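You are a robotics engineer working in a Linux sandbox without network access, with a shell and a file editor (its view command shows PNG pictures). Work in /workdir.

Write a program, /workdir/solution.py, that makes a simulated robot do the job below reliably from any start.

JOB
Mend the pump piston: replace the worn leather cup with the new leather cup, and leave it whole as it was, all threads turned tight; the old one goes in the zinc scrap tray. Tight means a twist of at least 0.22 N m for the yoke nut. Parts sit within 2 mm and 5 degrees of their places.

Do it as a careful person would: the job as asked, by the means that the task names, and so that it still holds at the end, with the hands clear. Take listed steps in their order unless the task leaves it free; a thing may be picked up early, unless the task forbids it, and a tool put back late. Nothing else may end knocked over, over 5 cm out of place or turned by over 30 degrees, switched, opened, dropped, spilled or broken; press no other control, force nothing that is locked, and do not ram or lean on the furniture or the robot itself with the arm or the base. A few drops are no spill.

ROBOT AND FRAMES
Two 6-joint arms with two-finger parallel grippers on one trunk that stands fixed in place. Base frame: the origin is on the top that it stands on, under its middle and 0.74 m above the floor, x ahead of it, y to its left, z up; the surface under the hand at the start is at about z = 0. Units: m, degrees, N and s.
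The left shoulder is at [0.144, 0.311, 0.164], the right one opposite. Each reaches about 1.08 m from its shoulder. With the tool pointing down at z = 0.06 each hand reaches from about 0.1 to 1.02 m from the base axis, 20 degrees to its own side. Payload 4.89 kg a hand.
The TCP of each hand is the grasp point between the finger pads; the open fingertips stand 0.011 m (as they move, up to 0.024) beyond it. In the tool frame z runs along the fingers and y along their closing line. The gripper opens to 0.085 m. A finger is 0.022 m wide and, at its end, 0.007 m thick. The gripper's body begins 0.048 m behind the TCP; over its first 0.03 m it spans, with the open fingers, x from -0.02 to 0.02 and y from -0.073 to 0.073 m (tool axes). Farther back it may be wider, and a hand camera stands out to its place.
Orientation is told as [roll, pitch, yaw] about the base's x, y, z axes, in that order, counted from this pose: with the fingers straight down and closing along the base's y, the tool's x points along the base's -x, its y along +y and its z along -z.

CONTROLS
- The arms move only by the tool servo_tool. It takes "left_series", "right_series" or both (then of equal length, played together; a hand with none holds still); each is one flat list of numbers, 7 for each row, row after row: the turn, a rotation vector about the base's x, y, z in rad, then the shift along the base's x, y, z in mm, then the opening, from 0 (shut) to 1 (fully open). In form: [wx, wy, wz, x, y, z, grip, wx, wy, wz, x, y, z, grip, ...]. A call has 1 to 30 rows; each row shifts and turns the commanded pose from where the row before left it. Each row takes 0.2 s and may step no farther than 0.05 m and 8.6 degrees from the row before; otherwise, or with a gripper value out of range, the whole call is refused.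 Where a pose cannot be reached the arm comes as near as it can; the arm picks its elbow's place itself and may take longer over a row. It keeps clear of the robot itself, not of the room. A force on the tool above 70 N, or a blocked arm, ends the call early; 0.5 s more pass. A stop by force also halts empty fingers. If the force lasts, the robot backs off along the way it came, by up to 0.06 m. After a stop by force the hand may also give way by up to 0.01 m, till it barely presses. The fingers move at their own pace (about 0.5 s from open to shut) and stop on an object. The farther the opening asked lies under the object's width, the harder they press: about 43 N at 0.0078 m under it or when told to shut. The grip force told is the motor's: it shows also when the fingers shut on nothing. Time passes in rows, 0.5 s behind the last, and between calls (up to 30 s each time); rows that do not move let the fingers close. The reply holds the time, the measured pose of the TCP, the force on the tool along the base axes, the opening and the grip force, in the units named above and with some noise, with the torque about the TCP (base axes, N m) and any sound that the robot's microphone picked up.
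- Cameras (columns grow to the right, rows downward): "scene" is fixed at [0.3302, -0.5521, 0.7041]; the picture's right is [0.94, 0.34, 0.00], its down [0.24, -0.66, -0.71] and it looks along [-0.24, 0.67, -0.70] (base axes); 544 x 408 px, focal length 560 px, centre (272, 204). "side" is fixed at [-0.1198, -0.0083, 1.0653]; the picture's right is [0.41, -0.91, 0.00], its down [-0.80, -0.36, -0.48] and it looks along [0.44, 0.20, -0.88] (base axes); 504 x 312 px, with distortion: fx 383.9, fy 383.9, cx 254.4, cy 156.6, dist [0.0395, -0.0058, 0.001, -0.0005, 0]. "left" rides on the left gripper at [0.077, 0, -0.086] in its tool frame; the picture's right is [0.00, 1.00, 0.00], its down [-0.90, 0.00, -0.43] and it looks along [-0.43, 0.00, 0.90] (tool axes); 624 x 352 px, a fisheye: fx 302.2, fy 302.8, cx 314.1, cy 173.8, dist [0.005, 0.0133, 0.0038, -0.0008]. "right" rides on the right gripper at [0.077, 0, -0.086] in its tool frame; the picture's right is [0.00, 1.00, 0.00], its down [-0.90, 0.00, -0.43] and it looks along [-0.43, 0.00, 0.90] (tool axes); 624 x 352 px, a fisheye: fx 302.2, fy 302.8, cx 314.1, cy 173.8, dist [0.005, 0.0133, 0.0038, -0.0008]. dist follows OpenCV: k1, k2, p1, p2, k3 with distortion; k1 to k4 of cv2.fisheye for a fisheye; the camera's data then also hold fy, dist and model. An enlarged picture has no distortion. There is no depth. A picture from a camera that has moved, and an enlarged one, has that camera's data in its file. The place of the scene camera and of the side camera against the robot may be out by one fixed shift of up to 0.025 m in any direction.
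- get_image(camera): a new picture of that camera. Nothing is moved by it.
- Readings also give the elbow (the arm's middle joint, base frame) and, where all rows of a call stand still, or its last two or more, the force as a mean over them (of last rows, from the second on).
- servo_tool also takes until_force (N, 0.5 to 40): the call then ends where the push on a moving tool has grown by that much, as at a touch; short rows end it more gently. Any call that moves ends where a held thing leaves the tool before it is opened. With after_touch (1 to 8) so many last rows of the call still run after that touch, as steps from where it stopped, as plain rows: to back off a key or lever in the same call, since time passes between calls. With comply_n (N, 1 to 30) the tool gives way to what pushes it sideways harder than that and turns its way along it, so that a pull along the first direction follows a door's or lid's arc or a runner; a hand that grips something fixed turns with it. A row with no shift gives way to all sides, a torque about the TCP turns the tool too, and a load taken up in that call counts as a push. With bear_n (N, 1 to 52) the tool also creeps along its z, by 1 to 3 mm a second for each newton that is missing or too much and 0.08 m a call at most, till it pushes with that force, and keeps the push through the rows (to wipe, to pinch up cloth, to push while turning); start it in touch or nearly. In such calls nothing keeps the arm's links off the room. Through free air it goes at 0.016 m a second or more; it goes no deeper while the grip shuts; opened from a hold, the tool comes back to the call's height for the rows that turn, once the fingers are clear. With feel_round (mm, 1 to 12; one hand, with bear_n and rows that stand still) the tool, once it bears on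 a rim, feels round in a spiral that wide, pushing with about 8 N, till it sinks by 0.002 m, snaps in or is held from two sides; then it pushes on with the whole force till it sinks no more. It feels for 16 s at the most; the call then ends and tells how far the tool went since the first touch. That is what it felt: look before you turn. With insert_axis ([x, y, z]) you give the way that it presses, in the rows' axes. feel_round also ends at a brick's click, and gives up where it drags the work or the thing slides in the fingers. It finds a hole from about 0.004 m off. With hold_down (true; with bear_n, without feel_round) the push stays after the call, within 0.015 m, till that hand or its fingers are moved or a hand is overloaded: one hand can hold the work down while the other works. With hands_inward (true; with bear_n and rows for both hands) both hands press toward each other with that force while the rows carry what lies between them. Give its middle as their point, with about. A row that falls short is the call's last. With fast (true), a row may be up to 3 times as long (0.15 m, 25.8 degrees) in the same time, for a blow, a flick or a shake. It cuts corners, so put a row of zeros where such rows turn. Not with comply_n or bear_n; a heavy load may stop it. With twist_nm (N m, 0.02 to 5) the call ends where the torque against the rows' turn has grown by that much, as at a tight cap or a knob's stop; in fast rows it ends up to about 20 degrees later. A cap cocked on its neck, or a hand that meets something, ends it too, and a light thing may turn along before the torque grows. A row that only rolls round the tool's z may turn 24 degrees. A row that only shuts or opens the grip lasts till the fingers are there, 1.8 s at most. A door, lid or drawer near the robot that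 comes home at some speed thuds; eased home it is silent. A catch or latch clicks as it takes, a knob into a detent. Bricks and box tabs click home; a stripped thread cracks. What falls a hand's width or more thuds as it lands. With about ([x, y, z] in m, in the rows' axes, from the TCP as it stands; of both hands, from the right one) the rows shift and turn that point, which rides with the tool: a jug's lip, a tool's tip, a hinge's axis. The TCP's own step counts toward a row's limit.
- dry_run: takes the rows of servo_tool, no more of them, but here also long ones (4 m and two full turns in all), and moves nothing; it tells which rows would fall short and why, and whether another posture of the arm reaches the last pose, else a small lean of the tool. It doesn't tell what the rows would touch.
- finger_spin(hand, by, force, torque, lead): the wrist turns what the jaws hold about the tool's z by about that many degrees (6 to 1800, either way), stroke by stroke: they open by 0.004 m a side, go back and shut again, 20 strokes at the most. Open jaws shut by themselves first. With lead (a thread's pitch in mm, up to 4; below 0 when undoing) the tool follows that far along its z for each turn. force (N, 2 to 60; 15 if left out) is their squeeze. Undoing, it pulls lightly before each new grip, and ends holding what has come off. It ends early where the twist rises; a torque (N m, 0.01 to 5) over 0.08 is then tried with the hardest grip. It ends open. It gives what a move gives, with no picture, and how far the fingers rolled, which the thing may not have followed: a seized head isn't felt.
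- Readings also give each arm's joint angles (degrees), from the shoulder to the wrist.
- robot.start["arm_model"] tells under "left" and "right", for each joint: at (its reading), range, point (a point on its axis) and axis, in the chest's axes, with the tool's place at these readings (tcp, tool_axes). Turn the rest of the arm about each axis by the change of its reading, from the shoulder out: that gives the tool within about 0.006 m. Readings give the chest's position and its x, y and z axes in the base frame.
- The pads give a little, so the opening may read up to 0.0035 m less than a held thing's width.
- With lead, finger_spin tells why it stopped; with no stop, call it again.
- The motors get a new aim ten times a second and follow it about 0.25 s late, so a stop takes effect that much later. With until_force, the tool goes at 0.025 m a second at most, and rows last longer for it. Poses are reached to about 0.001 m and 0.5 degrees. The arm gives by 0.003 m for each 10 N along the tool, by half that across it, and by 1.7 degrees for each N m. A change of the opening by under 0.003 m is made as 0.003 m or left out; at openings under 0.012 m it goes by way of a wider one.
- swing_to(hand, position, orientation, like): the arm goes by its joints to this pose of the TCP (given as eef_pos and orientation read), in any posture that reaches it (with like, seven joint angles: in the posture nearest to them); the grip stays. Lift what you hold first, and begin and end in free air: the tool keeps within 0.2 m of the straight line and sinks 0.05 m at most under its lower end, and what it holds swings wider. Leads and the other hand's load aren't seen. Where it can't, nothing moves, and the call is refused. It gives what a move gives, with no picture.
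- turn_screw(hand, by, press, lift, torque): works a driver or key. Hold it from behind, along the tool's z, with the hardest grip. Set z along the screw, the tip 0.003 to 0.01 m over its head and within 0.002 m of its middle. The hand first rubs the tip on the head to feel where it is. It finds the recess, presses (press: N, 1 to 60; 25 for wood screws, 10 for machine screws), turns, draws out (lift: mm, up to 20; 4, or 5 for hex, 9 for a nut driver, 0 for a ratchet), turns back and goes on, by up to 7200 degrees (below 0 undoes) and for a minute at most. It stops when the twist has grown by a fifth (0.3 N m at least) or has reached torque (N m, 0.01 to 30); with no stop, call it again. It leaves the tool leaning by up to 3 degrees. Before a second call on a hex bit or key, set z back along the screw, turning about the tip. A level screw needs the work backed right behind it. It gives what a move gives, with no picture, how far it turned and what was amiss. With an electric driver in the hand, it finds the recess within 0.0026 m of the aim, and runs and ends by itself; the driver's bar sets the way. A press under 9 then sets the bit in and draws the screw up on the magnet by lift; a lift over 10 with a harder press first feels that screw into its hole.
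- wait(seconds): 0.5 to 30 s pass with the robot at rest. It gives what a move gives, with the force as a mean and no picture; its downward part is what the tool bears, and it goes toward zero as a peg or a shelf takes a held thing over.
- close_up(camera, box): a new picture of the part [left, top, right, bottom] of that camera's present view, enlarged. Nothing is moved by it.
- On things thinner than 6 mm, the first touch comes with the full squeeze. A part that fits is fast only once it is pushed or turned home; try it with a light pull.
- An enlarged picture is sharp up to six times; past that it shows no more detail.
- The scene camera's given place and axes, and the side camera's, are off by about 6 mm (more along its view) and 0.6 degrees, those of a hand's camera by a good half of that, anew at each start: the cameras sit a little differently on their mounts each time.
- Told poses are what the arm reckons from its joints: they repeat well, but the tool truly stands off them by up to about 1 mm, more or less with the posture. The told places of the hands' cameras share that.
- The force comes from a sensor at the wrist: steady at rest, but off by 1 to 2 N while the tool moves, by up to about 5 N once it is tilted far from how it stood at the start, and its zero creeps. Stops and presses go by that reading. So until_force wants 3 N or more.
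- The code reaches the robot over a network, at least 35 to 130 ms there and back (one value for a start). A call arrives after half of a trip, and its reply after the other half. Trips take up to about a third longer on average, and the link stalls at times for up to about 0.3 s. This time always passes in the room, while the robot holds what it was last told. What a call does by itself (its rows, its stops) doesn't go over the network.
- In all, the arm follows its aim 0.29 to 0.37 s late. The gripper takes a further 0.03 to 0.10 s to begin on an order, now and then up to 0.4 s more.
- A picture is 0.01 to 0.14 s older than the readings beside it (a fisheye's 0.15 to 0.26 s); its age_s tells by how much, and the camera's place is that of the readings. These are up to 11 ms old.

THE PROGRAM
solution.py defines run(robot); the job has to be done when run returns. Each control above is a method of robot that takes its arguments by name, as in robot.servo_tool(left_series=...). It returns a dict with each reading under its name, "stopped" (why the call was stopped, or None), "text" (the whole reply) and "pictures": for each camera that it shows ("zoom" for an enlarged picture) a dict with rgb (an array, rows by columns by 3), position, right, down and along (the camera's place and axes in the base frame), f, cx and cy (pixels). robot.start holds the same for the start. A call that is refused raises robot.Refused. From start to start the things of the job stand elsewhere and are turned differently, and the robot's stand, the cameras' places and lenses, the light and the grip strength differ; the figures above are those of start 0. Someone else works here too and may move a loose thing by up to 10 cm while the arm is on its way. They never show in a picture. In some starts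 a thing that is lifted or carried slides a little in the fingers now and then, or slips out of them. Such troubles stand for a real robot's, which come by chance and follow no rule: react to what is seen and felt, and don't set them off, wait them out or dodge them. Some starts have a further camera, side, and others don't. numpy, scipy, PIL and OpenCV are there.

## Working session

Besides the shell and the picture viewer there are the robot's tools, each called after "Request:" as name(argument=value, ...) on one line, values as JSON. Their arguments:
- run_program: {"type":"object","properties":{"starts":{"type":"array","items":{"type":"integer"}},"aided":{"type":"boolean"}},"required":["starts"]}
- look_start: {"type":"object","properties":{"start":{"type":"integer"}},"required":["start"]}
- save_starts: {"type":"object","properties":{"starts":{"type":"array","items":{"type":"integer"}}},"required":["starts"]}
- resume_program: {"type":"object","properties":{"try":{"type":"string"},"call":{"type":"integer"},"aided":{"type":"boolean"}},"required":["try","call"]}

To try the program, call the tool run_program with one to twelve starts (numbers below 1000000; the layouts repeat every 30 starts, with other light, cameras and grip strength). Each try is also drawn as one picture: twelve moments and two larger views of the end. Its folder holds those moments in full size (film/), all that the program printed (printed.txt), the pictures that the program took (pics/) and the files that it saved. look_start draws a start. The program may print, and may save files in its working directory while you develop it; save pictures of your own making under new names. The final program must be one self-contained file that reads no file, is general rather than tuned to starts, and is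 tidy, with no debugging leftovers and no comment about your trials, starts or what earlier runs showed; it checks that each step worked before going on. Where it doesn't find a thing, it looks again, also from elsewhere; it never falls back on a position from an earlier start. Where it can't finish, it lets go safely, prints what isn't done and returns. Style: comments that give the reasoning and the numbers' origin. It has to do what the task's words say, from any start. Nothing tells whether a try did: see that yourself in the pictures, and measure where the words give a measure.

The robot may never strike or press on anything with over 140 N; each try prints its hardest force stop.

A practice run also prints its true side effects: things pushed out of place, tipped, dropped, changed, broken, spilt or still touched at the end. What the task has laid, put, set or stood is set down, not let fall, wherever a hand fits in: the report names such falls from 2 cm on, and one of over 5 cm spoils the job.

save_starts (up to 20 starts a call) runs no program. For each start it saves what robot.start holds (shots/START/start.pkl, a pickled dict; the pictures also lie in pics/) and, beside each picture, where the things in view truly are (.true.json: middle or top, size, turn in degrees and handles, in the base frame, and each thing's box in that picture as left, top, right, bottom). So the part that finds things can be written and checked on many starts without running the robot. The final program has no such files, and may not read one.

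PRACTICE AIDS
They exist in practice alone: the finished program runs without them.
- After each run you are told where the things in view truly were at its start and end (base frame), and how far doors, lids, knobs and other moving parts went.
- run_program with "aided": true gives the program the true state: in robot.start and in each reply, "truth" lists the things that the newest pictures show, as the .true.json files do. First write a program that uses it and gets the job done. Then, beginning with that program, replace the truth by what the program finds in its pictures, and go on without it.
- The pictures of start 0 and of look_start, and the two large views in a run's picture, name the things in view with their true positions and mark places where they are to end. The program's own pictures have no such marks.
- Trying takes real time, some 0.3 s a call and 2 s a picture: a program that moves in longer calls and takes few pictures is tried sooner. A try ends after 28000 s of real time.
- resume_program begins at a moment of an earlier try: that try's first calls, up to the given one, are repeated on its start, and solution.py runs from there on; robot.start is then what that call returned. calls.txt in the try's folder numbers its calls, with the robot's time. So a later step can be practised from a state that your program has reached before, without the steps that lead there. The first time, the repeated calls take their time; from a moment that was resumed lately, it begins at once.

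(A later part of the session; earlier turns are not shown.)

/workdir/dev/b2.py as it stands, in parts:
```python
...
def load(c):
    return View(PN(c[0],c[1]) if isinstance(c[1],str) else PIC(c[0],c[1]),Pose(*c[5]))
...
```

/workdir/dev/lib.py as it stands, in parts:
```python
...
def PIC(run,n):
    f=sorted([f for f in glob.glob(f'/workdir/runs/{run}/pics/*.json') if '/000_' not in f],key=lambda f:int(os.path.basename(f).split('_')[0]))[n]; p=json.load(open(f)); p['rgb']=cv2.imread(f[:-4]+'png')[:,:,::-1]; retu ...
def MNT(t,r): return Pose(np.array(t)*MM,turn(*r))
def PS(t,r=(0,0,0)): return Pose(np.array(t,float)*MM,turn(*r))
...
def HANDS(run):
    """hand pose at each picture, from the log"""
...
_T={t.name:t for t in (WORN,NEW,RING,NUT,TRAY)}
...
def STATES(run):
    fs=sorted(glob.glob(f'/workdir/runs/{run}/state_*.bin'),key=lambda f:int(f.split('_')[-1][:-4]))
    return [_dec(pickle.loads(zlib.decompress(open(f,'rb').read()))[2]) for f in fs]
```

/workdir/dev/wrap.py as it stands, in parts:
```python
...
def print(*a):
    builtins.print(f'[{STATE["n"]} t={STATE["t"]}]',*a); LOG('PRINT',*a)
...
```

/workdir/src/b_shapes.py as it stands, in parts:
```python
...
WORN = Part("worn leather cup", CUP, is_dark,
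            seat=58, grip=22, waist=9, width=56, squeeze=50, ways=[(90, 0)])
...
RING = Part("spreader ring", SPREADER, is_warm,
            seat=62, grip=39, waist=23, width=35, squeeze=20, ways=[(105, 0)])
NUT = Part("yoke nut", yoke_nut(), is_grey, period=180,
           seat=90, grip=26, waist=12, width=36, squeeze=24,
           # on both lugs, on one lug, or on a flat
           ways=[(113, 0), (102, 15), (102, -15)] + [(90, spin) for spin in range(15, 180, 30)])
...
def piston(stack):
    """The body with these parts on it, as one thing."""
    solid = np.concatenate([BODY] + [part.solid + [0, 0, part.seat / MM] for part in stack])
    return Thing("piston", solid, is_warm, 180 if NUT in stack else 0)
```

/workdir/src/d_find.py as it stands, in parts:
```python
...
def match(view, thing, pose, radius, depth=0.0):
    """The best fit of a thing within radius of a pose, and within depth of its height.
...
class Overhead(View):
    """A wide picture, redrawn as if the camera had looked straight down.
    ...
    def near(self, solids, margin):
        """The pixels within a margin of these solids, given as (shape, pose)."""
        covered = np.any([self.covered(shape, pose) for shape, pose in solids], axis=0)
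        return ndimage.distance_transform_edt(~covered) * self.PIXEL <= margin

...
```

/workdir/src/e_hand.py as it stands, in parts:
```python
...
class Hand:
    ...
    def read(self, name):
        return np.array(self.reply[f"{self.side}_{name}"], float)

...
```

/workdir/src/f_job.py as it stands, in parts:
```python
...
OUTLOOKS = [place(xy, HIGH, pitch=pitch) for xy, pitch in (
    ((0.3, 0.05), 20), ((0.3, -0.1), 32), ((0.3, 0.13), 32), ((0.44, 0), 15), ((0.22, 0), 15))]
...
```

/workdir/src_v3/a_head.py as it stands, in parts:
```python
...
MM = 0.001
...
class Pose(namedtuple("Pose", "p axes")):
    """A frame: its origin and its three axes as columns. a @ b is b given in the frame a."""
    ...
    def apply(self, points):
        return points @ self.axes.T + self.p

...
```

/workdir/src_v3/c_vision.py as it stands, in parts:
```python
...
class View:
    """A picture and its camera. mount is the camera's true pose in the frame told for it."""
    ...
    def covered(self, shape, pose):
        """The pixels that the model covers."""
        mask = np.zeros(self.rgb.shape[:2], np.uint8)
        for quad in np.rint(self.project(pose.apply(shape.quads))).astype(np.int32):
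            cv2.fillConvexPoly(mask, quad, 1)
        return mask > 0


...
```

```bash
cd /workdir && cat dev/wrap.py dev/tp.py dev/tort.py dev/epi.py dev/lib.py dev/sub.py dev/resume.py lq.sh; ls runs | tail -32; nproc
```

```text
# ======================= dev wrapper (logging only) =======================
import builtins, traceback, time as _time, pickle as _pk
def LOG(*a):
    with open('log.txt','a') as f: builtins.print(*a,file=f)
def print(*a):
    builtins.print(f'[{STATE["n"]} t={STATE["t"]}]',*a); LOG('PRINT',*a)
STATE={'n':0,'p':0,'t':0,'truth':{}}
def _fm(m): return f"{(m.p*1000).round(1).tolist()} {Rotation.from_matrix(m.axes).as_euler('xyz',degrees=True).round(1).tolist()}"
class Spy:
    def __init__(s,r): s.r=r; s.start=r.start; s.Refused=r.Refused
    def __getattr__(s,name):
        f=getattr(s.r,name)
        def call(**k):
            STATE['n']+=1
            try: l=f(**k)
            except s.r.Refused as e: LOG(STATE['n'],name,'REFUSED',e); raise
            side=k.get('hand') or k.get('camera') or ('left' if 'left_series' in k else 'right')
            STATE['t']=l.get('time',STATE['t'])
            if name=='dry_run': LOG(STATE['n'],'dry',side,l['text'].replace('\n',' | ')[:150])
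            elif name in('get_image','close_up'):
                LOG(STATE['n'],f"P{STATE['p']}",name,side,k.get('box','')); STATE['p']+=1
                for t in l.get('truth') or []:
                    v=(t.get('centre',t.get('top')),t.get('yaw'),t.get('tilt'))
                    if STATE['truth'].get(t['name'])!=v and t['name'] in('yoke nut','spreader ring','new leather cup','worn leather cup','scrap'):
                        STATE['truth'][t['name']]=v; LOG('      TRUE',t['name'],*v,t.get('foot_top_z',''))
            else:
                ser=np.reshape(k.get(side+'_series',[0]*7),(-1,7)); o={a:b for a,b in k.items() if 'series' not in a and a!='hand'}
                ex=[x[:140] for x in l['text'].split('\n') if not x.startswith(('left_','right_','chest','time','head','right joints','left joints'))]
                LOG(STATE['n'],name[:5],side[0],f"t={l['time']}",len(ser),ser[:,3:6].sum(0).round(1).tolist(),f"g{ser[-1,6]*85:.0f}",o or '','->',(np.array(l[side+'_eef_pos'])*1000).round(1).tolist(),l[side+'_orientation'],'F',l[side+'_force'],'T',l[side+'_wrist_torque'][2],round(l[side+'_opening']*1000,1),l[side+'_finger_force'],*ex)
            return l
        return call
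def _trace(obj,name,show):
    f=getattr(obj,name) if obj else globals()[name]
    def g(*a,**k):
        if show is None: LOG('##',name,*[getattr(x,'name','') for x in a[1:]])
        r=f(*a,**k)
        if show: LOG('   ',name,show(a,r))
        return r
    if obj: setattr(obj,name,g)
    else: globals()[name]=g
_trace(None,'best_fit',lambda a,r:f"{r.support:.2f} {_fm(r.pose)} tilt {r.pose.tilt:.0f} n{len(a[2])}")
_trace(Workplace,'calibrate',lambda a,r:f"axis {_fm(a[0].piston)} mount {_fm(a[0].hand.mount)}")
_trace(None,'has_colour',lambda a,r:f"{a[1].name} {r} {np.round(tint(np.median(a[0].rgb[a[0].covered(a[1].shape,a[2])],axis=0),np.median(a[0].rgb[~a[0].covered(a[1].shape,a[2])],axis=0)),2)}")
_trace(Workplace,'look_in_hand',lambda a,r:(r,_fm(a[0].grasp)))
_trace(Workplace,'choose',lambda a,r:None if r is None else (len(a[1]),(r*[1000,1000,1000,1,1,1]).round().tolist(),round(a[0].hand.crowding(frame(r),a[2],a[3]),2)))
for _c in (Workplace,Job):
    for _n in ('find','map_bench','calibrate','pick_up','set_down','put_aside','unscrew','lift_off','scrap_worn_cup','line_up','put_on','start_nut','screw_on','back_off','on_piston','fetch','track_down','check_tray','look_for_fallen'):
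        if _n in _c.__dict__: _trace(_c,_n,None)
_run=run
def run(robot):
    t=_time.process_time()
    try: _run(Spy(robot))
    except Exception: LOG(traceback.format_exc()); raise
    finally: builtins.print('cpu',round(_time.process_time()-t),'robot',STATE['t'])
_persist=Job.persist
def _p2(self,step,*a):
    d={k:v for k,v in self.__dict__.items() if k not in('robot','hand','idle')}
    enc=lambda v:('O',cv2.imencode('.jpg',v.rgb.astype(np.uint8),[1,93])[1].tobytes(),v.bench) if hasattr(v,'bench') else ('T',v.name) if isinstance(v,Thing) else ('P',v.p,v.axes) if isinstance(v,Pose) else ('L',[enc(x) for x in v]) if isinstance(v,list) else ('D',[(enc(k),enc(x)) for k,x in v.items()]) if isinstance(v,dict) else ('V',v)
    d['hands']=[{k:v for k,v in h.__dict__.items() if k not in('robot','reply','lens')} for h in (self.hand,self.idle)]
    d={k:v for k,v in d.items() if not isinstance(v,View)}
    import zlib; open(f"state_{STATE['n']}.bin",'wb').write(zlib.compress(_pk.dumps((STATE.setdefault('step',0),STATE['n'],enc(d)))))
    STATE['step']+=1; LOG('#### STEP',step.__name__,'after call',STATE['n'])
    return _persist(self,step,*a)
Job.persist=_p2
SEED=2; TILT=15; DROP=('yoke nut','spreader ring','worn leather cup','new leather cup')

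# dev only: let parts fall in odd ways, to practise the recovery
_feel=Workplace.feel
_T={'done':{}}
def _tfeel(self,*way,**o):
    r=_feel(self,*way,**o)
    if 'rng' not in _T: _T['rng']=np.random.default_rng(int(np.asarray(self.robot.start['pictures']['right']['rgb']).sum())+SEED)
    g=_T['rng']; part=self.held
    if part and o.get('until_force') in (20,40) and not _T['done'].get((part.name,o['until_force'])) and len(_T['done'])<9:
        _T['done'][(part.name,o['until_force'])]=1
        if o['until_force']==40: _T['done'][(part.name,20)]=1
        if part.name in DROP:
            h=self.hand; d=g.normal(size=2); d=d/np.linalg.norm(d)*g.uniform(0.005,0.06)
            tilt=g.uniform(-1,1)*TILT
            h.move(h.aim+[d[0],d[1],g.uniform(0,0.03),0,tilt,0]); LOG('!!!! DROP',part.name,d.round(3),round(tilt))
            keep=h.opening; h.fingers(0.085); h.send(h.still(4)); h.fingers(keep); h.move(h.aim*[1,1,1,0,0,1])
            return _feel(self,h.aim)
    return r
Workplace.feel=_tfeel

def loosen_test(self):
    h=self.hand; self.round_nut(-1); y0=self.piston.yaw
    self.turn_back(0.014,h.aim[5]); self.grip_nut(); ts=[]
    for i in range(16):
        self.turn_nut(0.8); ts.append(round(-float(h.read('wrist_torque')[2])*100))
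    self.let_go(); self.nut_height(); print('loosen',ts,round(y0,1),round(self.piston.yaw,1))
_wd=Job.withdraw
def _wd2(self):
    if NUT in self.stack and NEW in self.stack:
        LOG('#### EPILOGUE'); loosen_test(self)
    _wd(self)
Job.withdraw=_wd2
import glob,pickle,json,time,os
for _f in sorted(glob.glob('/workdir/src/*.py')): exec(compile(open(_f).read(),_f,'exec'))
EYE=Pose(np.zeros(3),np.eye(3))
np.set_printoptions(suppress=True,linewidth=160)
def LP(f): return pickle.load(open('/workdir/runs/'+f+'.pkl','rb'))
def draw(view,shape,pose,im=None,col=(0,255,0)):
    if im is None: im=view.rgb.astype(np.uint8)[:,:,::-1].copy()
    px,n=view.outline(pose,*shape.edges(pose,view.camera.p,400))
    for u in px: cv2.circle(im,tuple(np.rint(u*8).astype(int).tolist()),8,col,-1,cv2.LINE_AA,3)
    return im
def sheet(name,ims,cols,w=400):
    ims=[cv2.resize(i,(w,int(i.shape[0]*w/i.shape[1])),interpolation=cv2.INTER_AREA) for i in ims]; h=max(i.shape[0] for i in ims)
    W=np.zeros((h*((len(ims)+cols-1)//cols),w*cols,3),np.uint8)
    for k,i in enumerate(ims): W[k//cols*h:k//cols*h+i.shape[0],k%cols*w:k%cols*w+w]=i
    cv2.imwrite('/workdir/pics/'+name+'.png',W)
def fm(m): return (m.p*1000).round(2).tolist(),np.degrees(Rotation.from_matrix(m.axes).as_rotvec()).round(2).tolist()
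def PIC(run,n):
    f=sorted([f for f in glob.glob(f'/workdir/runs/{run}/pics/*.json') if '/000_' not in f],key=lambda f:int(os.path.basename(f).split('_')[0]))[n]; p=json.load(open(f)); p['rgb']=cv2.imread(f[:-4]+'png')[:,:,::-1]; return p
def MNT(t,r): return Pose(np.array(t)*MM,turn(*r))
def PS(t,r=(0,0,0)): return Pose(np.array(t,float)*MM,turn(*r))
import re,ast
def HANDS(run):
    """hand pose at each picture, from the log"""
    out=[];last={}
    for l in open(f'/workdir/runs/{run}/log.txt'):
        m=re.match(r'\d+ (?:servo|finge) (\w) .*-> (\[.*?\]) (\[.*?\]) F .* T \S+ (\S+)',l)
        if m: last[m[1]]=(PS(ast.literal_eval(m[2]),ast.literal_eval(m[3])),float(m[4])*MM)
        m=re.match(r'\d+ P\d+ \S+ (\w)',l)
        if m: out.append(last.get(m[1]))
    return out
import zlib
_T={t.name:t for t in (WORN,NEW,RING,NUT,TRAY)}
import types
_dec=lambda v:types.SimpleNamespace(rgb=cv2.imdecode(np.frombuffer(v[1],np.uint8),1).astype(np.float32),bench=v[2]) if v[0]=='O' else _T[v[1]] if v[0]=='T' else Pose(v[1],v[2]) if v[0]=='P' else [_dec(x) for x in v[1]] if v[0]=='L' else {_dec(k):_dec(x) for k,x in v[1]} if v[0]=='D' else v[1]
def STATES(run):
    fs=sorted(glob.glob(f'/workdir/runs/{run}/state_*.bin'),key=lambda f:int(f.split('_')[-1][:-4]))
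    return [_dec(pickle.loads(zlib.decompress(open(f,'rb').read()))[2]) for f in fs]
def rd(f): return open('/workdir/src/'+f).read()
def sub(f,a,b,n=1):
    s=rd(f); assert a in s,(f,a); open('/workdir/src/'+f,'w').write(s.replace(a,b,n))
def between(f,a,b,new):
    s=rd(f); i=s.index(a); j=s.index(b,i) if b else len(s); open('/workdir/src/'+f,'w').write(s[:i]+new+s[j:])
import sys,base64
# usage: resume.py run call > snippet
b=base64.b64encode(open(f'/workdir/runs/{sys.argv[1]}/state_{sys.argv[2]}.bin','rb').read()).decode()
print(f'''
import base64,zlib
_STEP,_N,_D=_pk.loads(zlib.decompress(base64.b64decode("{b}")))
_T={{t.name:t for t in (WORN,NEW,RING,NUT,TRAY)}}
import types
_dec=lambda v:types.SimpleNamespace(rgb=cv2.imdecode(np.frombuffer(v[1],np.uint8),1).astype(np.float32),bench=v[2]) if v[0]=='O' else _T[v[1]] if v[0]=='T' else Pose(v[1],v[2]) if v[0]=='P' else [_dec(x) for x in v[1]] if v[0]=='L' else {{_dec(k):_dec(x) for k,x in v[1]}} if v[0]=='D' else v[1]
_init=Job.__init__
def _i2(self,robot):
    _init(self,robot); d=_dec(_D); hs=d.pop('hands'); self.__dict__.update(d); STATE['n']=_N
    if hs[0]['side']=='left': self.hand,self.idle=self.idle,self.hand
    self.hand.__dict__.update(hs[0]); self.idle.__dict__.update(hs[1])
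Job.__init__=_i2
def _p3(self,step,*a):
    if STATE.setdefault('step',0)<_STEP: STATE['step']+=1; return
    return _p2(self,step,*a)
Job.persist=_p3
_si=Spy.__init__
def _s2(s,r):
    _si(s,r); s.start=dict(r.start); s.start['pictures']={{c:r.get_image(camera=c)['pictures'][c] for c in('left','right')}}
    s.start.setdefault('arm_model',{{'left':{{'point':[[0.06,0.42,0]]}},'right':{{'point':[[0.06,-0.42,0]]}}}})
Spy.__init__=_s2
_N+=2
''')
#!/bin/sh
/workdir/lg.sh $1 $2 $3 ${4:-150} | grep -v "dry \|has_colour\|best_fit 0\.[0-4]\| P[0-9]* \|## track\|## on_pis\|## back\|## fetch\|## surv\|## look_for" | sed 's/ F \[[^]]*\] T [^ ]*//; s/np.float64//; s/ t=[0-9.]* [0-9]* \[[^]]*\]//'
023_start30
023_start43
023_start44
023_start7
023_start8
024_start17
024_start43
025_start12
025_start18
025_start30
025_start36
025_start44
025_start49
025_start7
025_start8
026_start61
026_start62
026_start63
026_start64
027_start62
027_start64
028_start62
029_start64
030_start64
031_start64
032_start64
033_start13
033_start16
033_start37
033_start47
033_start60
033_start64
2
```

```bash
cd /workdir && cat dev/bench.py dev/b2.py pv.py pn.py; cp -r src src_v4
```

```text
exec(open('/workdir/dev/lib.py').read())
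def PN(run,n):
    f=glob.glob(f'/workdir/runs/{run}/pics/{n}_*.json')[0]; p=json.load(open(f)); p['rgb']=cv2.imread(f[:-4]+'png')[:,:,::-1]; return p
def cases():
    out=[]
    for f in sorted(glob.glob('/workdir/runs/0[1-9]*/log.txt')):
        run=f.split('/')[3]
        if run<'018': continue
        truth={}; mounts={}; L=open(f).read().split('\n'); seen={}
        for i,l in enumerate(L):
            m=re.match(r'\d+ P(\d+) (\S+) (\w+)',l)
            if m:
                side=m[3]; j=i+1
                while 'TRUE' in L[j]:
                    t=re.match(r'\s+TRUE (.*?) (\[.*?\]) (\S+) (\S+)',L[j]); truth[t[1]]=(np.array(ast.literal_eval(t[2])),t[3],t[4]); j+=1
                if m[2]!='close_up' or side not in mounts: continue
                for name,(c,yaw,tilt) in truth.items():
                    if name not in _T or tilt=='None' or float(tilt)<10 or c[2]>0.045: continue
                    try: p=PIC(run,int(m[1]))
                    except Exception: continue
                    v=View(p,mounts[side]); pt=v.on_plane(v.size/2,c[2]); d=np.linalg.norm(c-v.camera.p)
                    key=(name,tuple(c.round(2)),d>0.3)
                    if apart(pt,c)<0.02 and d>0.16 and seen.get(key,0)<2:
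                        seen[key]=seen.get(key,0)+1; out.append((run,int(m[1]),name,c,float(tilt),tuple(mounts[side])))
            m=re.match(r'\s+calibrate axis .* mount (\[.*?\]) (\[.*?\])',l)
            if m: mounts[side]=MNT(ast.literal_eval(m[1]),ast.literal_eval(m[2]))
    return out
if __name__=='__main__':
    c=cases(); pickle.dump(c,open('/workdir/dev/cases.pkl','wb'))
    for x in c: print(x[:5])
import sys
exec(open('/workdir/dev/bench.py').read().split("if __name__")[0])
from multiprocessing import Pool
cv2.setNumThreads(1)
C=pickle.load(open('/workdir/dev/cases.pkl','rb'))
m64=tuple(MNT([-0.8, 2.7, -4.9],[0.1, 0.0, -0.2]))
C+=[('026_start64',str(n),'yoke nut',np.array([0.236,0.029,0.017]),95,m64) for n in (253,273,292,311,328,260,334)]
def load(c):
    return View(PN(c[0],c[1]) if isinstance(c[1],str) else PIC(c[0],c[1]),Pose(*c[5]))
def one(c):
    v=load(c); part=_T[c[2]]; t=time.time()
    f=match_fallen(v,part,v.on_plane(v.size/2,0.015)); e=np.linalg.norm(f.pose.apply(part.shape.middle)-c[3])/MM
    spin=np.degrees(np.arctan2(f.pose.axes[2,1],-f.pose.axes[2,0]))
    return c,f.support,e,f.pose.tilt,wrap(spin,180),time.time()-t,tuple(f.pose)
if __name__=='__main__':
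    if len(sys.argv)>1: exec(open(sys.argv[1]).read())
    R=Pool(2).map(one,C); ims=[]
    ok=[r for r in R if r[2]<6 and abs(r[3]-r[0][4])<12]
    print(len(ok),'of',len(R),'time',np.mean([r[5] for r in R]).round(1),'supports',np.sort([r[1] for r in ok]).round(2)[:25])
    print('spins',sorted((round(r[3]),round(r[4])) for r in ok if r[0][2]=='yoke nut' and r[3]<110))
    for r in R:
        if not any(r is o for o in ok): print('BAD',r[0][:3],r[0][4],np.round(r[1:5],2)); ims.append(draw(load(r[0]),_T[r[0][2]].shape,Pose(*r[6])))
    if ims: sheet('m1',ims[:18],6,260)
import sys
exec(open('/workdir/dev/lib.py').read())
run=sys.argv[1]; ids=[int(a) for a in sys.argv[4:]]; ims=[]
for i in ids:
    im=PIC(run,i)['rgb'][:,:,::-1].copy(); cv2.putText(im,f'P{i}',(5,30),0,1,(0,255,255),2); ims.append(im)
sheet('m1',ims,int(sys.argv[2]),int(sys.argv[3]))
import sys,cv2,numpy as np
run=sys.argv[1]; cols=int(sys.argv[2]); w=int(sys.argv[3]); ims=[]
import glob
for n in sys.argv[4:]:
    i=cv2.imread(glob.glob(f'/workdir/runs/{run}/pics/{n}_*.png')[0]); i=cv2.resize(i,(w,int(i.shape[0]*w/i.shape[1])),interpolation=cv2.INTER_AREA); cv2.putText(i,n,(4,16),0,0.55,(0,255,255),2); ims.append(i)
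h=max(i.shape[0] for i in ims); W=np.zeros((h*((len(ims)+cols-1)//cols),w*cols,3),np.uint8)
for k,i in enumerate(ims): W[k//cols*h:k//cols*h+i.shape[0],k%cols*w:k%cols*w+w]=i
cv2.imwrite('/workdir/pics/m1.png',W)
```

View /workdir/start0/pics/000_scene.png

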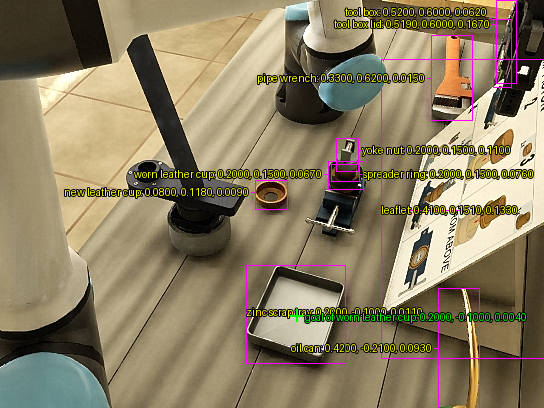

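```bash
cd /workdir && grep -n "DROP\|PRINT\|#### STEP" runs/033_start64/log.txt | cut -c1-150 | head -60; cat lg.sh
```

```text
1:#### STEP get_ready after call 0
67:#### STEP take_off after call 42
135:!!!! DROP yoke nut [0.057 0.013] 14
141:PRINT Setback: the yoke nut has left the fingers.
203:#### STEP take_off after call 141
216:!!!! DROP spreader ring [-0.008  0.023] 6
222:PRINT Setback: the spreader ring has left the fingers.
363:PRINT Setback: the spreader ring is not to be seen.
491:#### STEP g after call 263
509:!!!! DROP worn leather cup [-0.051 -0.012] -10
515:PRINT Setback: the worn leather cup has left the fingers.
580:#### STEP g after call 311
593:PRINT Setback: the new leather cup does not lie as it was last seen.
633:!!!! DROP new leather cup [0.055 0.019] -6
639:PRINT Setback: the new leather cup has left the fingers.
684:#### STEP g after call 368
692:PRINT Setback: the hand was stopped on its way.
793:#### STEP g after call 431
893:#### STEP g after call 509
917:PRINT Done: new cup fitted, ring and nut back on and tight, worn cup in the tray.
948:PRINT loosen [47, 60, 63, 73, 82, 54, 48, 36, 39, 37, 28, 17, 7, 6, 6, -1] -8.3 3.4
#!/bin/sh
# lg.sh run from to
awk -v a=$2 -v b=$3 '$1+0==$1 && $1!="" {n=$1} n>=a && n<=b' /workdir/runs/$1/log.txt | sed "s/servo //; s/stopped in row/STOP/; s/ (right hand)//; s/ (left hand)//; s/the force on the tool changed by as much as was asked.*/force/; s/{'until_force': \([0-9]*\)}/u\1/; s/, /,/g; s/close_up//; s/leather //" | cut -c1-${4:-190}
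```

```bash
cd /workdir && sed -n 216,300p runs/033_start64/log.txt | cut -c1-170; sed -n 30,66p runs/033_start64/log.txt | cut -c1-150
```

```text
!!!! DROP spreader ring [-0.008  0.023] 6
150 servo r t=304.9 1 [0.0, 0.0, 0.0] g85  -> [292.2, 122.2, 161.3] [-0.1, 5.7, 89.9] F [1.1, 0.9, -0.1] T -0.02 85.0 0.1
151 servo r t=306.4 4 [0.0, 0.0, 0.0] g85  -> [292.2, 122.1, 161.3] [-0.1, 5.7, 89.9] F [1.1, 0.8, -0.3] T -0.03 85.0 0.1
152 servo r t=307.8 1 [0.0, 0.0, 0.0] g20  -> [292.2, 122.1, 161.3] [-0.1, 5.7, 89.9] F [1.3, 0.8, -0.1] T -0.02 19.9 0.0
153 servo r t=308.7 1 [0.0, 0.0, 0.0] g20  -> [291.7, 122.6, 161.2] [-0.1, -0.1, 89.9] F [0.3, 0.5, 0.0] T -0.01 19.9 0.0
154 servo r t=309.6 1 [0.0, 0.0, 0.0] g20  -> [291.7, 122.4, 161.2] [-0.1, -0.1, 89.9] F [0.2, 0.6, 0.4] T -0.01 19.9 0.0
PRINT Setback: the spreader ring has left the fingers.
## back_off
155 servo r t=310.6 1 [0.0, 0.0, 3.7] g20 {'until_force': 25} -> [291.5, 122.7, 165.2] [-0.1, -0.1, 89.9] F [0.8, 0.9, 0.6] T -0.01 19.9 0.0
## track_down spreader ring
156 servo r t=312.7 5 [8.3, -22.5, -0.0] g85  -> [300.2, 99.5, 165.1] [-0.1, -0.1, 89.9] F [0.6, 1.5, 0.9] T 0.0 85.0 0.1
## on_piston spreader ring
157 P30 close_up right [246, 99, 382, 236]
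      TRUE new leather cup [0.282, 0.38, 0.009] 120.0 0 [0.0, 0.017]
      TRUE spreader ring [0.244, 0.345, 0.021] 130.0 105 [-0.015, 0.056]
      TRUE worn leather cup [0.3, 0.099, 0.067] -92.0 0 [0.058, 0.075]
    best_fit 0.34 [299.9, 100.3, 62.4] [3.3, 0.0, -0.2] tilt 3 n1
## find spreader ring
158 dry right every row is in reach
159 servo r t=318.8 24 [-0.0, -49.9, 215.0] g85  -> [300.0, 49.8, 379.6] [0.3, 20.2, 0.4] F [0.2, 2.4, 0.7] T 0.11 85.0 0.2
160 P31 get_image right 
161 P32 close_up right [307, 133, 387, 213]
    best_fit 0.28 [299.8, 117.4, -9.6] [0.0, 0.0, 0.0] tilt 0 n1
162 P33 close_up right [453, 119, 533, 199]
    best_fit 0.26 [278.9, 378.2, 7.1] [0.0, 0.0, 0.0] tilt 0 n1
163 P34 close_up right [439, 101, 519, 181]
    best_fit 0.28 [244.2, 339.0, 8.4] [0.0, 0.0, 0.0] tilt 0 n1
## look_for_fallen spreader ring 
164 P35 close_up right [448, 117, 528, 197]
    best_fit 0.43 [279.8, 367.8, 23.6] [172.2, 76.5, -100.6] tilt 103 n38
## look_for_fallen spreader ring 
165 P36 close_up right [469, 263, 549, 343]
    best_fit 0.40 [567.0, 484.2, 23.8] [179.9, 71.3, 126.9] tilt 109 n38
    best_fit 0.42 [546.2, 448.6, 35.0] [-3.0, 69.9, 123.4] tilt 70 n240
## look_for_fallen spreader ring 
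166 P37 close_up right [299, 88, 379, 168]
    best_fit 0.29 [270.3, 90.2, 24.1] [178.2, 76.2, 6.2] tilt 104 n38
    best_fit 0.39 [271.6, 91.3, 38.3] [171.5, 87.8, -4.8] tilt 92 n240
## look_for_fallen spreader ring 
167 P38 close_up right [487, 272, 567, 352]
    best_fit 0.65 [651.0, 547.2, 23.7] [179.7, 71.4, 126.4] tilt 109 n38
    has_colour spreader ring False [ 0.05 -1.08]
    best_fit 0.65 [655.8, 554.4, 14.8] [177.1, 71.4, 123.7] tilt 109 n240
168 dry right every row is in reach
169 servo r t=360.2 13 [0.0, -150.0, 0.1] g85  -> [300.2, -100.3, 380.3] [0.1, 31.9, 0.0] F [-1.1, 3.1, 0.7] T 0.22 85.0 0.1
170 P39 get_image right 
171 P40 close_up right [408, 174, 488, 254]
    best_fit 0.36 [290.1, 129.0, -6.9] [0.0, 0.0, 0.0] tilt 0 n1
172 P41 close_up right [497, 143, 577, 223]
    best_fit 0.32 [244.1, 334.9, 9.3] [0.0, 0.0, 0.0] tilt 0 n1
173 P42 close_up right [511, 159, 591, 239]
    best_fit 0.34 [285.3, 369.2, 11.2] [0.0, 0.0, 0.0] tilt 0 n1
## look_for_fallen spreader ring 
174 P43 close_up right [505, 156, 585, 236]
    best_fit 0.47 [280.7, 356.4, 27.5] [179.6, -1.4, 176.5] tilt 179 n38
## look_for_fallen spreader ring 
175 P44 close_up right [383, 135, 463, 215]
    best_fit 0.32 [208.4, 107.8, 24.2] [-179.7, 69.1, 78.6] tilt 111 n38
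    best_fit 0.36 [271.7, 83.2, 57.7] [-113.6, 82.5, 71.1] tilt 93 n240
## look_for_fallen spreader ring 
176 P45 close_up right [463, 128, 543, 208]
    best_fit 0.10 [255.7, 248.3, 24.3] [-179.5, 73.4, -30.0] tilt 107 n38
    best_fit 0.48 [271.4, 179.0, 110.9] [-59.3, 89.2, 121.5] tilt 90 n240
## look_for_fallen spreader ring 
177 P46 close_up right [461, 148, 541, 228]
    best_fit 0.55 [268.0, 248.2, 24.2] [-176.5, 88.1, -176.4] tilt 92 n38
    has_colour spreader ring False [-0.    0.02]
    best_fit 0.48 [269.9, 237.9, 64.9] [86.6, 87.7, -94.1] tilt 90 n240
178 dry right every row is in reach
179 servo r t=407.6 19 [0.0, 230.0, 0.0] g85  -> [300.6, 129.7, 380.0] [0.0, 32.1, -0.2] F [-0.8, 2.8, 1.2] T 0.18 85.0 0.0
180 P47 get_image right 
181 P48 close_up right [254, 178, 334, 258]
    best_fit 0.28 [305.4, 104.8, 0.8] [0.0, 0.0, 0.0] tilt 0 n1
182 P49 close_up right [419, 167, 499, 247]
    best_fit 0.33 [287.8, 369.1, 13.9] [0.0, 0.0, 0.0] tilt 0 n1
183 P50 close_up right [3, 226, 83, 306]
    best_fit 0.30 [428.5, -459.4, 5.4] [0.0, 0.0, 0.0] tilt 0 n1
## look_for_fallen spreader ring 
184 P51 close_up right [410, 160, 490, 240]
    best_fit 0.46 [280.5, 368.1, 27.4] [-178.7, 3.0, 174.7] tilt 177 n38
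## look_for_fallen spreader ring 
185 P52 close_up right [251, 136, 331, 216]
    best_fit 0.23 [200.4, 94.5, 24.5] [178.9, 76.3, -121.3] tilt 104 n38
    best_fit 0.40 [273.4, 83.3, 115.4] [-143.6, 86.8, 37.2] tilt 93 n240
## look_for_fallen spreader ring 
    best_fit 0.84 [299.5, 99.6, -5.2] [0.0, 0.0, 1.6] tilt 0 n18
16 servo r t=49.0 4 [-0.1, 0.2, -45.0] g85  -> [297.7, 100.4, 165.1] [-0.2, -0.1, 142.4] F [0.5, 0.4, 0.8] T 0.02 85.0 0.1
17 P7 close_up right [211, 73, 412, 274]
    best_fit 0.80 [299.5, 99.3, -5.5] [0.0, 0.0, 1.6] tilt 0 n18
18 servo r t=55.5 16 [0.0, 0.2, -0.0] g85  -> [297.7, 100.4, 164.8] [-0.1, 0.1, 52.9] F [1.0, 0.2, 0.3] T 0.0 85.0 0.0
19 P8 close_up right [212, 74, 414, 275]
    best_fit 0.78 [299.4, 100.3, -5.4] [0.0, 0.0, 2.1] tilt 0 n18
20 servo r t=61.9 16 [0.0, 0.2, 0.0] g85  -> [297.6, 100.6, 164.5] [-0.1, 0.2, -37.3] F [1.4, 1.0, 0.7] T 0.01 85.0 0.1
21 P9 close_up right [212, 72, 414, 274]
    best_fit 0.82 [300.3, 100.7, -5.4] [0.0, 0.0, 1.0] tilt 0 n18
22 servo r t=65.8 4 [0.0, 0.2, 45.1] g85  -> [297.8, 100.8, 210.7] [-0.1, 0.2, -37.2] F [-0.1, -0.2, -0.6] T -0.01 85.0 0.1
23 P10 close_up right [231, 65, 395, 228]
    best_fit 0.82 [300.4, 101.0, -4.7] [0.0, 0.0, -1.2] tilt 0 n18
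    calibrate axis [300.0, 100.1, 0.0] [0.0, 0.0, 1.5] mount [-0.7, 3.0, -4.5] [0.2, -0.0, -0.1]
## map_bench
24 dry right every row is in reach
25 servo r t=73.2 16 [2.3, -51.1, 169.8] g85  -> [300.4, 50.0, 379.8] [0.0, 19.9, -0.4] F [0.0, 2.1, -0.2] T 0.09 85.0 0.0
26 P11 get_image right 
27 P12 close_up right [411, 95, 491, 175]
    best_fit 0.80 [241.7, 283.9, 2.5] [0.0, 0.0, 0.0] tilt 0 n1
    has_colour new leather cup True [ 0.72 -0.4 ]
28 P13 close_up right [136, 111, 254, 229]
    best_fit 0.60 [299.2, -150.2, -5.0] [0.0, 0.0, 0.3] tilt 0 n36
29 dry right every row is in reach
30 servo r t=78.3 13 [-0.1, -150.0, 0.0] g85  -> [300.3, -100.2, 380.5] [0.1, 31.7, -0.1] F [-1.1, 2.4, 0.4] T 0.17 85.0 0.1
31 P14 get_image right 
32 dry right every row is in reach
33 servo r t=83.3 19 [-0.1, 230.0, -0.1] g85  -> [300.1, 129.9, 380.5] [0.1, 31.9, 0.2] F [-0.4, 2.2, 0.6] T 0.16 85.0 0.0
34 P15 get_image right 
35 dry right every row is in reach
36 servo r t=87.2 14 [140.0, -130.0, -0.1] g85  -> [439.8, 0.2, 380.5] [-0.3, 15.1, 0.0] F [0.0, 1.6, 0.4] T 0.04 85.0 0.0
37 P16 get_image right 
38 dry right every row is in reach
39 servo r t=90.6 11 [-220.0, -0.1, -0.1] g85  -> [220.1, 0.0, 380.0] [-0.3, 15.1, 0.0] F [0.5, 1.4, 0.5] T 0.03 85.0 0.1
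40 P17 get_image right 
41 dry right every row is in reach
42 servo r t=94.6 14 [80.0, 100.1, -215.0] g85  -> [300.2, 100.0, 165.6] [0.1, -0.1, 0.1] F [0.9, 0.5, 0.0] T 0.0 85.0 0.1
```

```bash
cd /workdir && cat > dev/s1.py <<'EOF'
exec(open('/workdir/dev/lib.py').read())
def parse(run):
    L=open(f'/workdir/runs/{run}/log.txt').read().split('\n')
    H=HANDS(run); truth={}; mounts={}; earlier={}; mode=None; out=[]; axis=None; cur=None; side='right'; lff=False
    for i,l in enumerate(L):
        if l.startswith('## map_bench'): mode='map'
        elif l.startswith('## find'): mode=l[8:].strip()
        elif l.startswith('## look_for_fallen'): lff=True
        elif l.startswith('## '): mode=None; cur=None
        m=re.match(r'\s+calibrate axis (\[.*?\]) (\[.*?\]) mount (\[.*?\]) (\[.*?\])',l)
        if m: mounts[side]=tuple(MNT(ast.literal_eval(m[3]),ast.literal_eval(m[4]))); axis=tuple(PS(ast.literal_eval(m[1]),ast.literal_eval(m[2])))
        m=re.match(r'\d+ P(\d+) (\S+) (\w+)',l)
        if m:
            side=m[3]; j=i+1; n=int(m[1])
            while 'TRUE' in L[j]:
                t=re.match(r'\s+TRUE (.*?) (\[.*?\]) (\S+) (\S+)',L[j]); truth[t[1]]=(np.array(ast.literal_eval(t[2])),t[3],t[4]); j+=1
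            if m[2]=='get_image' and H[n]:
                k=[k for k,o in enumerate(OUTLOOKS) if np.linalg.norm(o[:3]-H[n][0].p)<0.005]
                if k and mode=='map': earlier[side,k[0]]=n
                elif k and mode in _T and (side,k[0]) in earlier and mode!='scrap tray':
                    cur=dict(run=run,n=n,k=k[0],part=mode,e=earlier[side,k[0]],all=[(v,mounts[s]) for (s,_),v in earlier.items()],mount=mounts[side],axis=axis,truth=dict(truth),fits=[]); out.append(cur)
            elif cur and lff:
                fs=[]
                while L[j].startswith('    '):
                    t=re.match(r'\s+best_fit (\S+) (\[.*?\]) (\[.*?\]) tilt \S+ n(\d+)',L[j])
                    if t: fs.append([n,float(t[1]),tuple(PS(ast.literal_eval(t[2]),ast.literal_eval(t[3]))),int(t[4])>=240 and int(t[4])%240==0,None])
                    elif 'has_colour' in L[j]: fs[-1][4]='True' in L[j]
                    j+=1
                cur['fits']+=fs
            lff=False
    return [c for c in out if c['part'] in c['truth']]
if __name__=='__main__':
    C=[]
    for f in sorted(glob.glob('/workdir/runs/0[2-9]*/log.txt')):
        run=f.split('/')[3]
        if run>='023': C+=parse(run)
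    pickle.dump(C,open('/workdir/dev/scases.pkl','wb'))
    import collections
    print(len(C),collections.Counter((c['run'],c['part']) for c in C))
EOF
python dev/s1.py
```

```text
125 Counter({('033_start47', 'worn leather cup'): 44, ('033_start37', 'spreader ring'): 25, ('033_start64', 'spreader ring'): 12, ('033_start37', 'new leather cup'): 4, ('033_start13', 'worn leather cup'): 3, ('033_start16', 'worn leather cup'): 3, ('033_start16', 'yoke nut'): 2, ('033_start60', 'worn leather cup'): 2, ('033_start64', 'worn leather cup'): 2, ('033_start64', 'new leather cup'): 2, ('024_start17', 'yoke nut'): 1, ('024_start17', 'worn leather cup'): 1, ('024_start43', 'worn leather cup'): 1, ('025_start12', 'yoke nut'): 1, ('025_start12', 'worn leather cup'): 1, ('025_start18', 'worn leather cup'): 1, ('025_start30', 'worn leather cup'): 1, ('025_start36', 'worn leather cup'): 1, ('025_start44', 'worn leather cup'): 1, ('025_start49', 'worn leather cup'): 1, ('025_start7', 'worn leather cup'): 1, ('025_start8', 'worn leather cup'): 1, ('027_start62', 'worn leather cup'): 1, ('027_start64', 'worn leather cup'): 1, ('033_start13', 'yoke nut'): 1, ('033_start13', 'spreader ring'): 1, ('033_start16', 'spreader ring'): 1, ('033_start16', 'new leather cup'): 1, ('033_start37', 'yoke nut'): 1, ('033_start37', 'worn leather cup'): 1, ('033_start47', 'yoke nut'): 1, ('033_start47', 'spreader ring'): 1, ('033_start60', 'yoke nut'): 1, ('033_start60', 'spreader ring'): 1, ('033_start60', 'new leather cup'): 1, ('033_start64', 'yoke nut'): 1})
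```

```bash
cd /workdir && cat > dev/s2.py <<'EOF'
exec(open('/workdir/dev/lib.py').read())
from functools import lru_cache
C=pickle.load(open('/workdir/dev/scases.pkl','rb'))
_c={}
def OV(run,n,mount):
    if (run,n) not in _c:
        if len(_c)>30: _c.pop(next(iter(_c)))
        _c[run,n]=Overhead(View(PIC(run,n),Pose(*mount)))
    return _c[run,n]
def excess(self,earlier):
    now, then = (cv2.GaussianBlur(np.log((view.rgb + 10) / (view.bench + 10)), (0, 0), 1) for view in (self, earlier))
    square = np.ones((5, 5))
    return np.maximum(now - cv2.dilate(then, square), cv2.erode(then, square) - now).max(-1)
if __name__=='__main__':
  B={}; seen=set()
  for c in C:
    if not c['fits']: continue
    key=(c['run'],c['part'],c['k'],tuple(c['truth'][c['part']][0]))
    if key in seen: continue
    seen.add(key)
    if c['run'] not in B: B[c['run']]=STATES(c['run'])[1]['bare']
    bare=B[c['run']]
    o=OV(c['run'],c['n'],c['mount']); e=OV(c['run'],c['e'],c['mount']); x=excess(o,e); part=_T[c['part']]
    mask=o.near([(piston([WORN,RING,NUT]).shape,Pose(*c['axis']))],3*MM)
    for n,s,p,prop,col in c['fits']:
        p=Pose(*p); err=np.linalg.norm(p.apply(part.shape.middle)-c['truth'][c['part']][0])
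        if s<0.5 and err>0.01: continue
        cov=o.covered(part.shape,p)
        print('TRUE ' if err<0.01 else 'false',c['run'],c['k'],n,c['part'][:6],s,'prop' if prop else '    ',col,'tilt',round(p.tilt),(p.p*1000).round(),'share',round(((x>0.06)&~mask)[cov].mean(),2),round(((x>0.1)&~mask)[cov].mean(),2),'bare',round(bare[cov].mean(),2),'err',round(err*1000))
EOF
python dev/s2.py 2>/dev/null | sort | grep -v " False "
```

```text
TRUE  024_start17 0 44 yoke n 0.67      True tilt 1 [311. -36.   1.] share 0.91 0.78 bare 1.0 err 1
TRUE  025_start12 0 43 yoke n 0.71      True tilt 113 [262. 151.  23.] share 0.95 0.86 bare 1.0 err 1
TRUE  033_start13 0 25 yoke n 0.77      True tilt 113 [341.  50.  23.] share 0.75 0.68 bare 1.0 err 2
TRUE  033_start16 0 24 yoke n 0.7      True tilt 113 [213.  82.  23.] share 0.97 0.92 bare 1.0 err 1
TRUE  033_start16 0 57 new le 0.85      True tilt 0 [221. 264.   3.] share 0.63 0.55 bare 1.0 err 4
TRUE  033_start16 1 45 worn l 0.79 prop True tilt 41 [295. 102.  82.] share 0.14 0.13 bare 1.0 err 4
TRUE  033_start37 0 24 yoke n 0.68      True tilt 90 [355.  38.  17.] share 0.84 0.77 bare 0.96 err 1
TRUE  033_start37 0 242 new le 0.86      True tilt 0 [220. 426.   2.] share 1.0 0.99 bare 1.0 err 2
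TRUE  033_start37 0 265 spread 0.79      True tilt 105 [159. 393.  24.] share 1.0 1.0 bare 1.0 err 1
TRUE  033_start47 0 24 yoke n 0.62      True tilt 1 [313. -88.  -0.] share 0.98 0.95 bare 1.0 err 1
TRUE  033_start60 0 24 yoke n 0.74      True tilt 112 [118. 291.  24.] share 0.99 0.97 bare 1.0 err 1
TRUE  033_start60 0 31 spread 0.64      True tilt 103 [271. 269.  20.] share 1.0 1.0 bare 1.0 err 5
TRUE  033_start64 0 132 new le 0.83      True tilt 0 [281. 378.   2.] share 1.0 1.0 bare 1.0 err 3
TRUE  033_start64 0 24 yoke n 0.65      True tilt 90 [337.  65.  17.] share 0.84 0.73 bare 1.0 err 1
TRUE  033_start64 0 24 yoke n 0.7 prop True tilt 90 [338.  65.  13.] share 0.85 0.73 bare 1.0 err 4
false 033_start13 0 44 worn l 0.51 prop None tilt 94 [267.  61. 154.] share 0.15 0.09 bare 1.0 err 82
false 033_start13 0 46 worn l 0.5 prop None tilt 71 [ 531. -320.   67.] share 0.15 0.05 bare 0.43 err 431
false 033_start13 0 47 worn l 0.56 prop None tilt 86 [252.  34.  81.] share 0.16 0.14 bare 1.0 err 43
false 033_start13 1 55 worn l 0.54 prop None tilt 85 [293.  -6. 125.] share 0.08 0.04 bare 1.0 err 64
false 033_start13 2 60 worn l 0.55 prop None tilt 91 [255.  83.  86.] share 0.18 0.1 bare 1.0 err 56
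false 033_start13 2 61 worn l 0.8 prop True tilt 65 [486. 514.  27.] share 0.48 0.37 bare 1.0 err 514
false 033_start16 0 35 worn l 0.69 prop None tilt 91 [266.  56. 142.] share 0.2 0.12 bare 1.0 err 82
false 033_start16 0 36 worn l 0.56 prop None tilt 70 [147. 216.  94.] share 0.0 0.0 bare 1.0 err 191
false 033_start16 1 43 worn l 0.5 prop None tilt 91 [269.  56.  60.] share 0.18 0.08 bare 1.0 err 65
false 033_start16 1 44 worn l 0.64 prop None tilt 68 [149. 205.  95.] share 0.0 0.0 bare 1.0 err 184
false 033_start37 0 33 spread 0.57 prop None tilt 72 [628. 481.  32.] share 0.68 0.46 bare 0.6 err 451
false 033_start37 1 40 spread 0.52      None tilt 106 [399.  18.  23.] share 0.73 0.67 bare 0.84 err 429
false 033_start37 1 40 spread 0.55 prop None tilt 105 [406.  20.   0.] share 0.65 0.59 bare 0.83 err 431
false 033_start37 2 47 spread 0.51      None tilt 178 [222. 414.  27.] share 1.0 1.0 bare 1.0 err 48
false 033_start37 2 48 spread 0.58 prop None tilt 102 [379.  86.  56.] share 0.44 0.37 bare 1.0 err 361
false 033_start37 2 50 spread 0.6 prop None tilt 103 [402.  45.   3.] share 0.82 0.77 bare 0.86 err 407
false 033_start37 4 67 spread 0.56 prop None tilt 132 [193.  99.  88.] share 0.0 0.0 bare 1.0 err 299
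false 033_start47 0 37 worn l 0.56 prop None tilt 101 [187. -30. 112.] share 0.04 0.02 bare 1.0 err 847
false 033_start47 0 37 worn l 0.67      True tilt 92 [212. -26.  29.] share 0.31 0.22 bare 1.0 err 774
false 033_start47 0 46 worn l 0.76 prop None tilt 100 [ 160. -132.   49.] share 0.1 0.03 bare 1.0 err 790
false 033_start47 1 53 worn l 0.61 prop None tilt 96 [ 353. -117.   18.] share 0.42 0.34 bare 1.0 err 811
false 033_start47 1 54 worn l 0.69 prop None tilt 102 [ 190. -130.  176.] share 0.25 0.17 bare 1.0 err 920
false 033_start47 1 55 worn l 0.56      True tilt 92 [212. -32.  28.] share 0.31 0.23 bare 1.0 err 787
false 033_start47 2 118 worn l 0.53 prop None tilt 78 [ 173. -140.   18.] share 0.13 0.03 bare 1.0 err 763
false 033_start47 2 119 worn l 0.51 prop None tilt 103 [195. -36. 121.] share 0.15 0.12 bare 1.0 err 871
false 033_start47 2 121 worn l 0.73 prop True tilt 73 [349. -82.  22.] share 0.25 0.22 bare 1.0 err 819
false 033_start47 4 196 worn l 0.51 prop None tilt 134 [203.   0.  45.] share 0.0 0.0 bare 1.0 err 799
false 033_start60 0 39 worn l 0.5 prop None tilt 98 [336. 273.  52.] share 0.82 0.72 bare 0.65 err 453
false 033_start64 0 120 worn l 0.69      True tilt 178 [238.  78.  16.] share 1.0 1.0 bare 1.0 err 88
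false 033_start64 0 120 worn l 0.74 prop None tilt 177 [238.  78.  16.] share 1.0 1.0 bare 1.0 err 88
false 033_start64 0 170 worn l 0.72      True tilt 178 [ 298. -149.   19.] share 1.0 1.0 bare 1.0 err 50
false 033_start64 0 38 spread 0.65 prop None tilt 109 [656. 554.  15.] share 0.78 0.7 bare 0.0 err 465
false 033_start64 2 53 spread 0.53 prop None tilt 89 [273. 244. 146.] share 0.93 0.9 bare 1.0 err 162
false 033_start64 2 54 spread 0.55 prop None tilt 84 [  63. -291.  124.] share 0.09 0.05 bare 0.82 err 668
false 033_start64 3 59 spread 0.5      None tilt 106 [286. 360.  24.] share 1.0 1.0 bare 1.0 err 44
false 033_start64 4 71 spread 0.57 prop None tilt 135 [293. 100.  88.] share 0.0 0.0 bare 1.0 err 259
```

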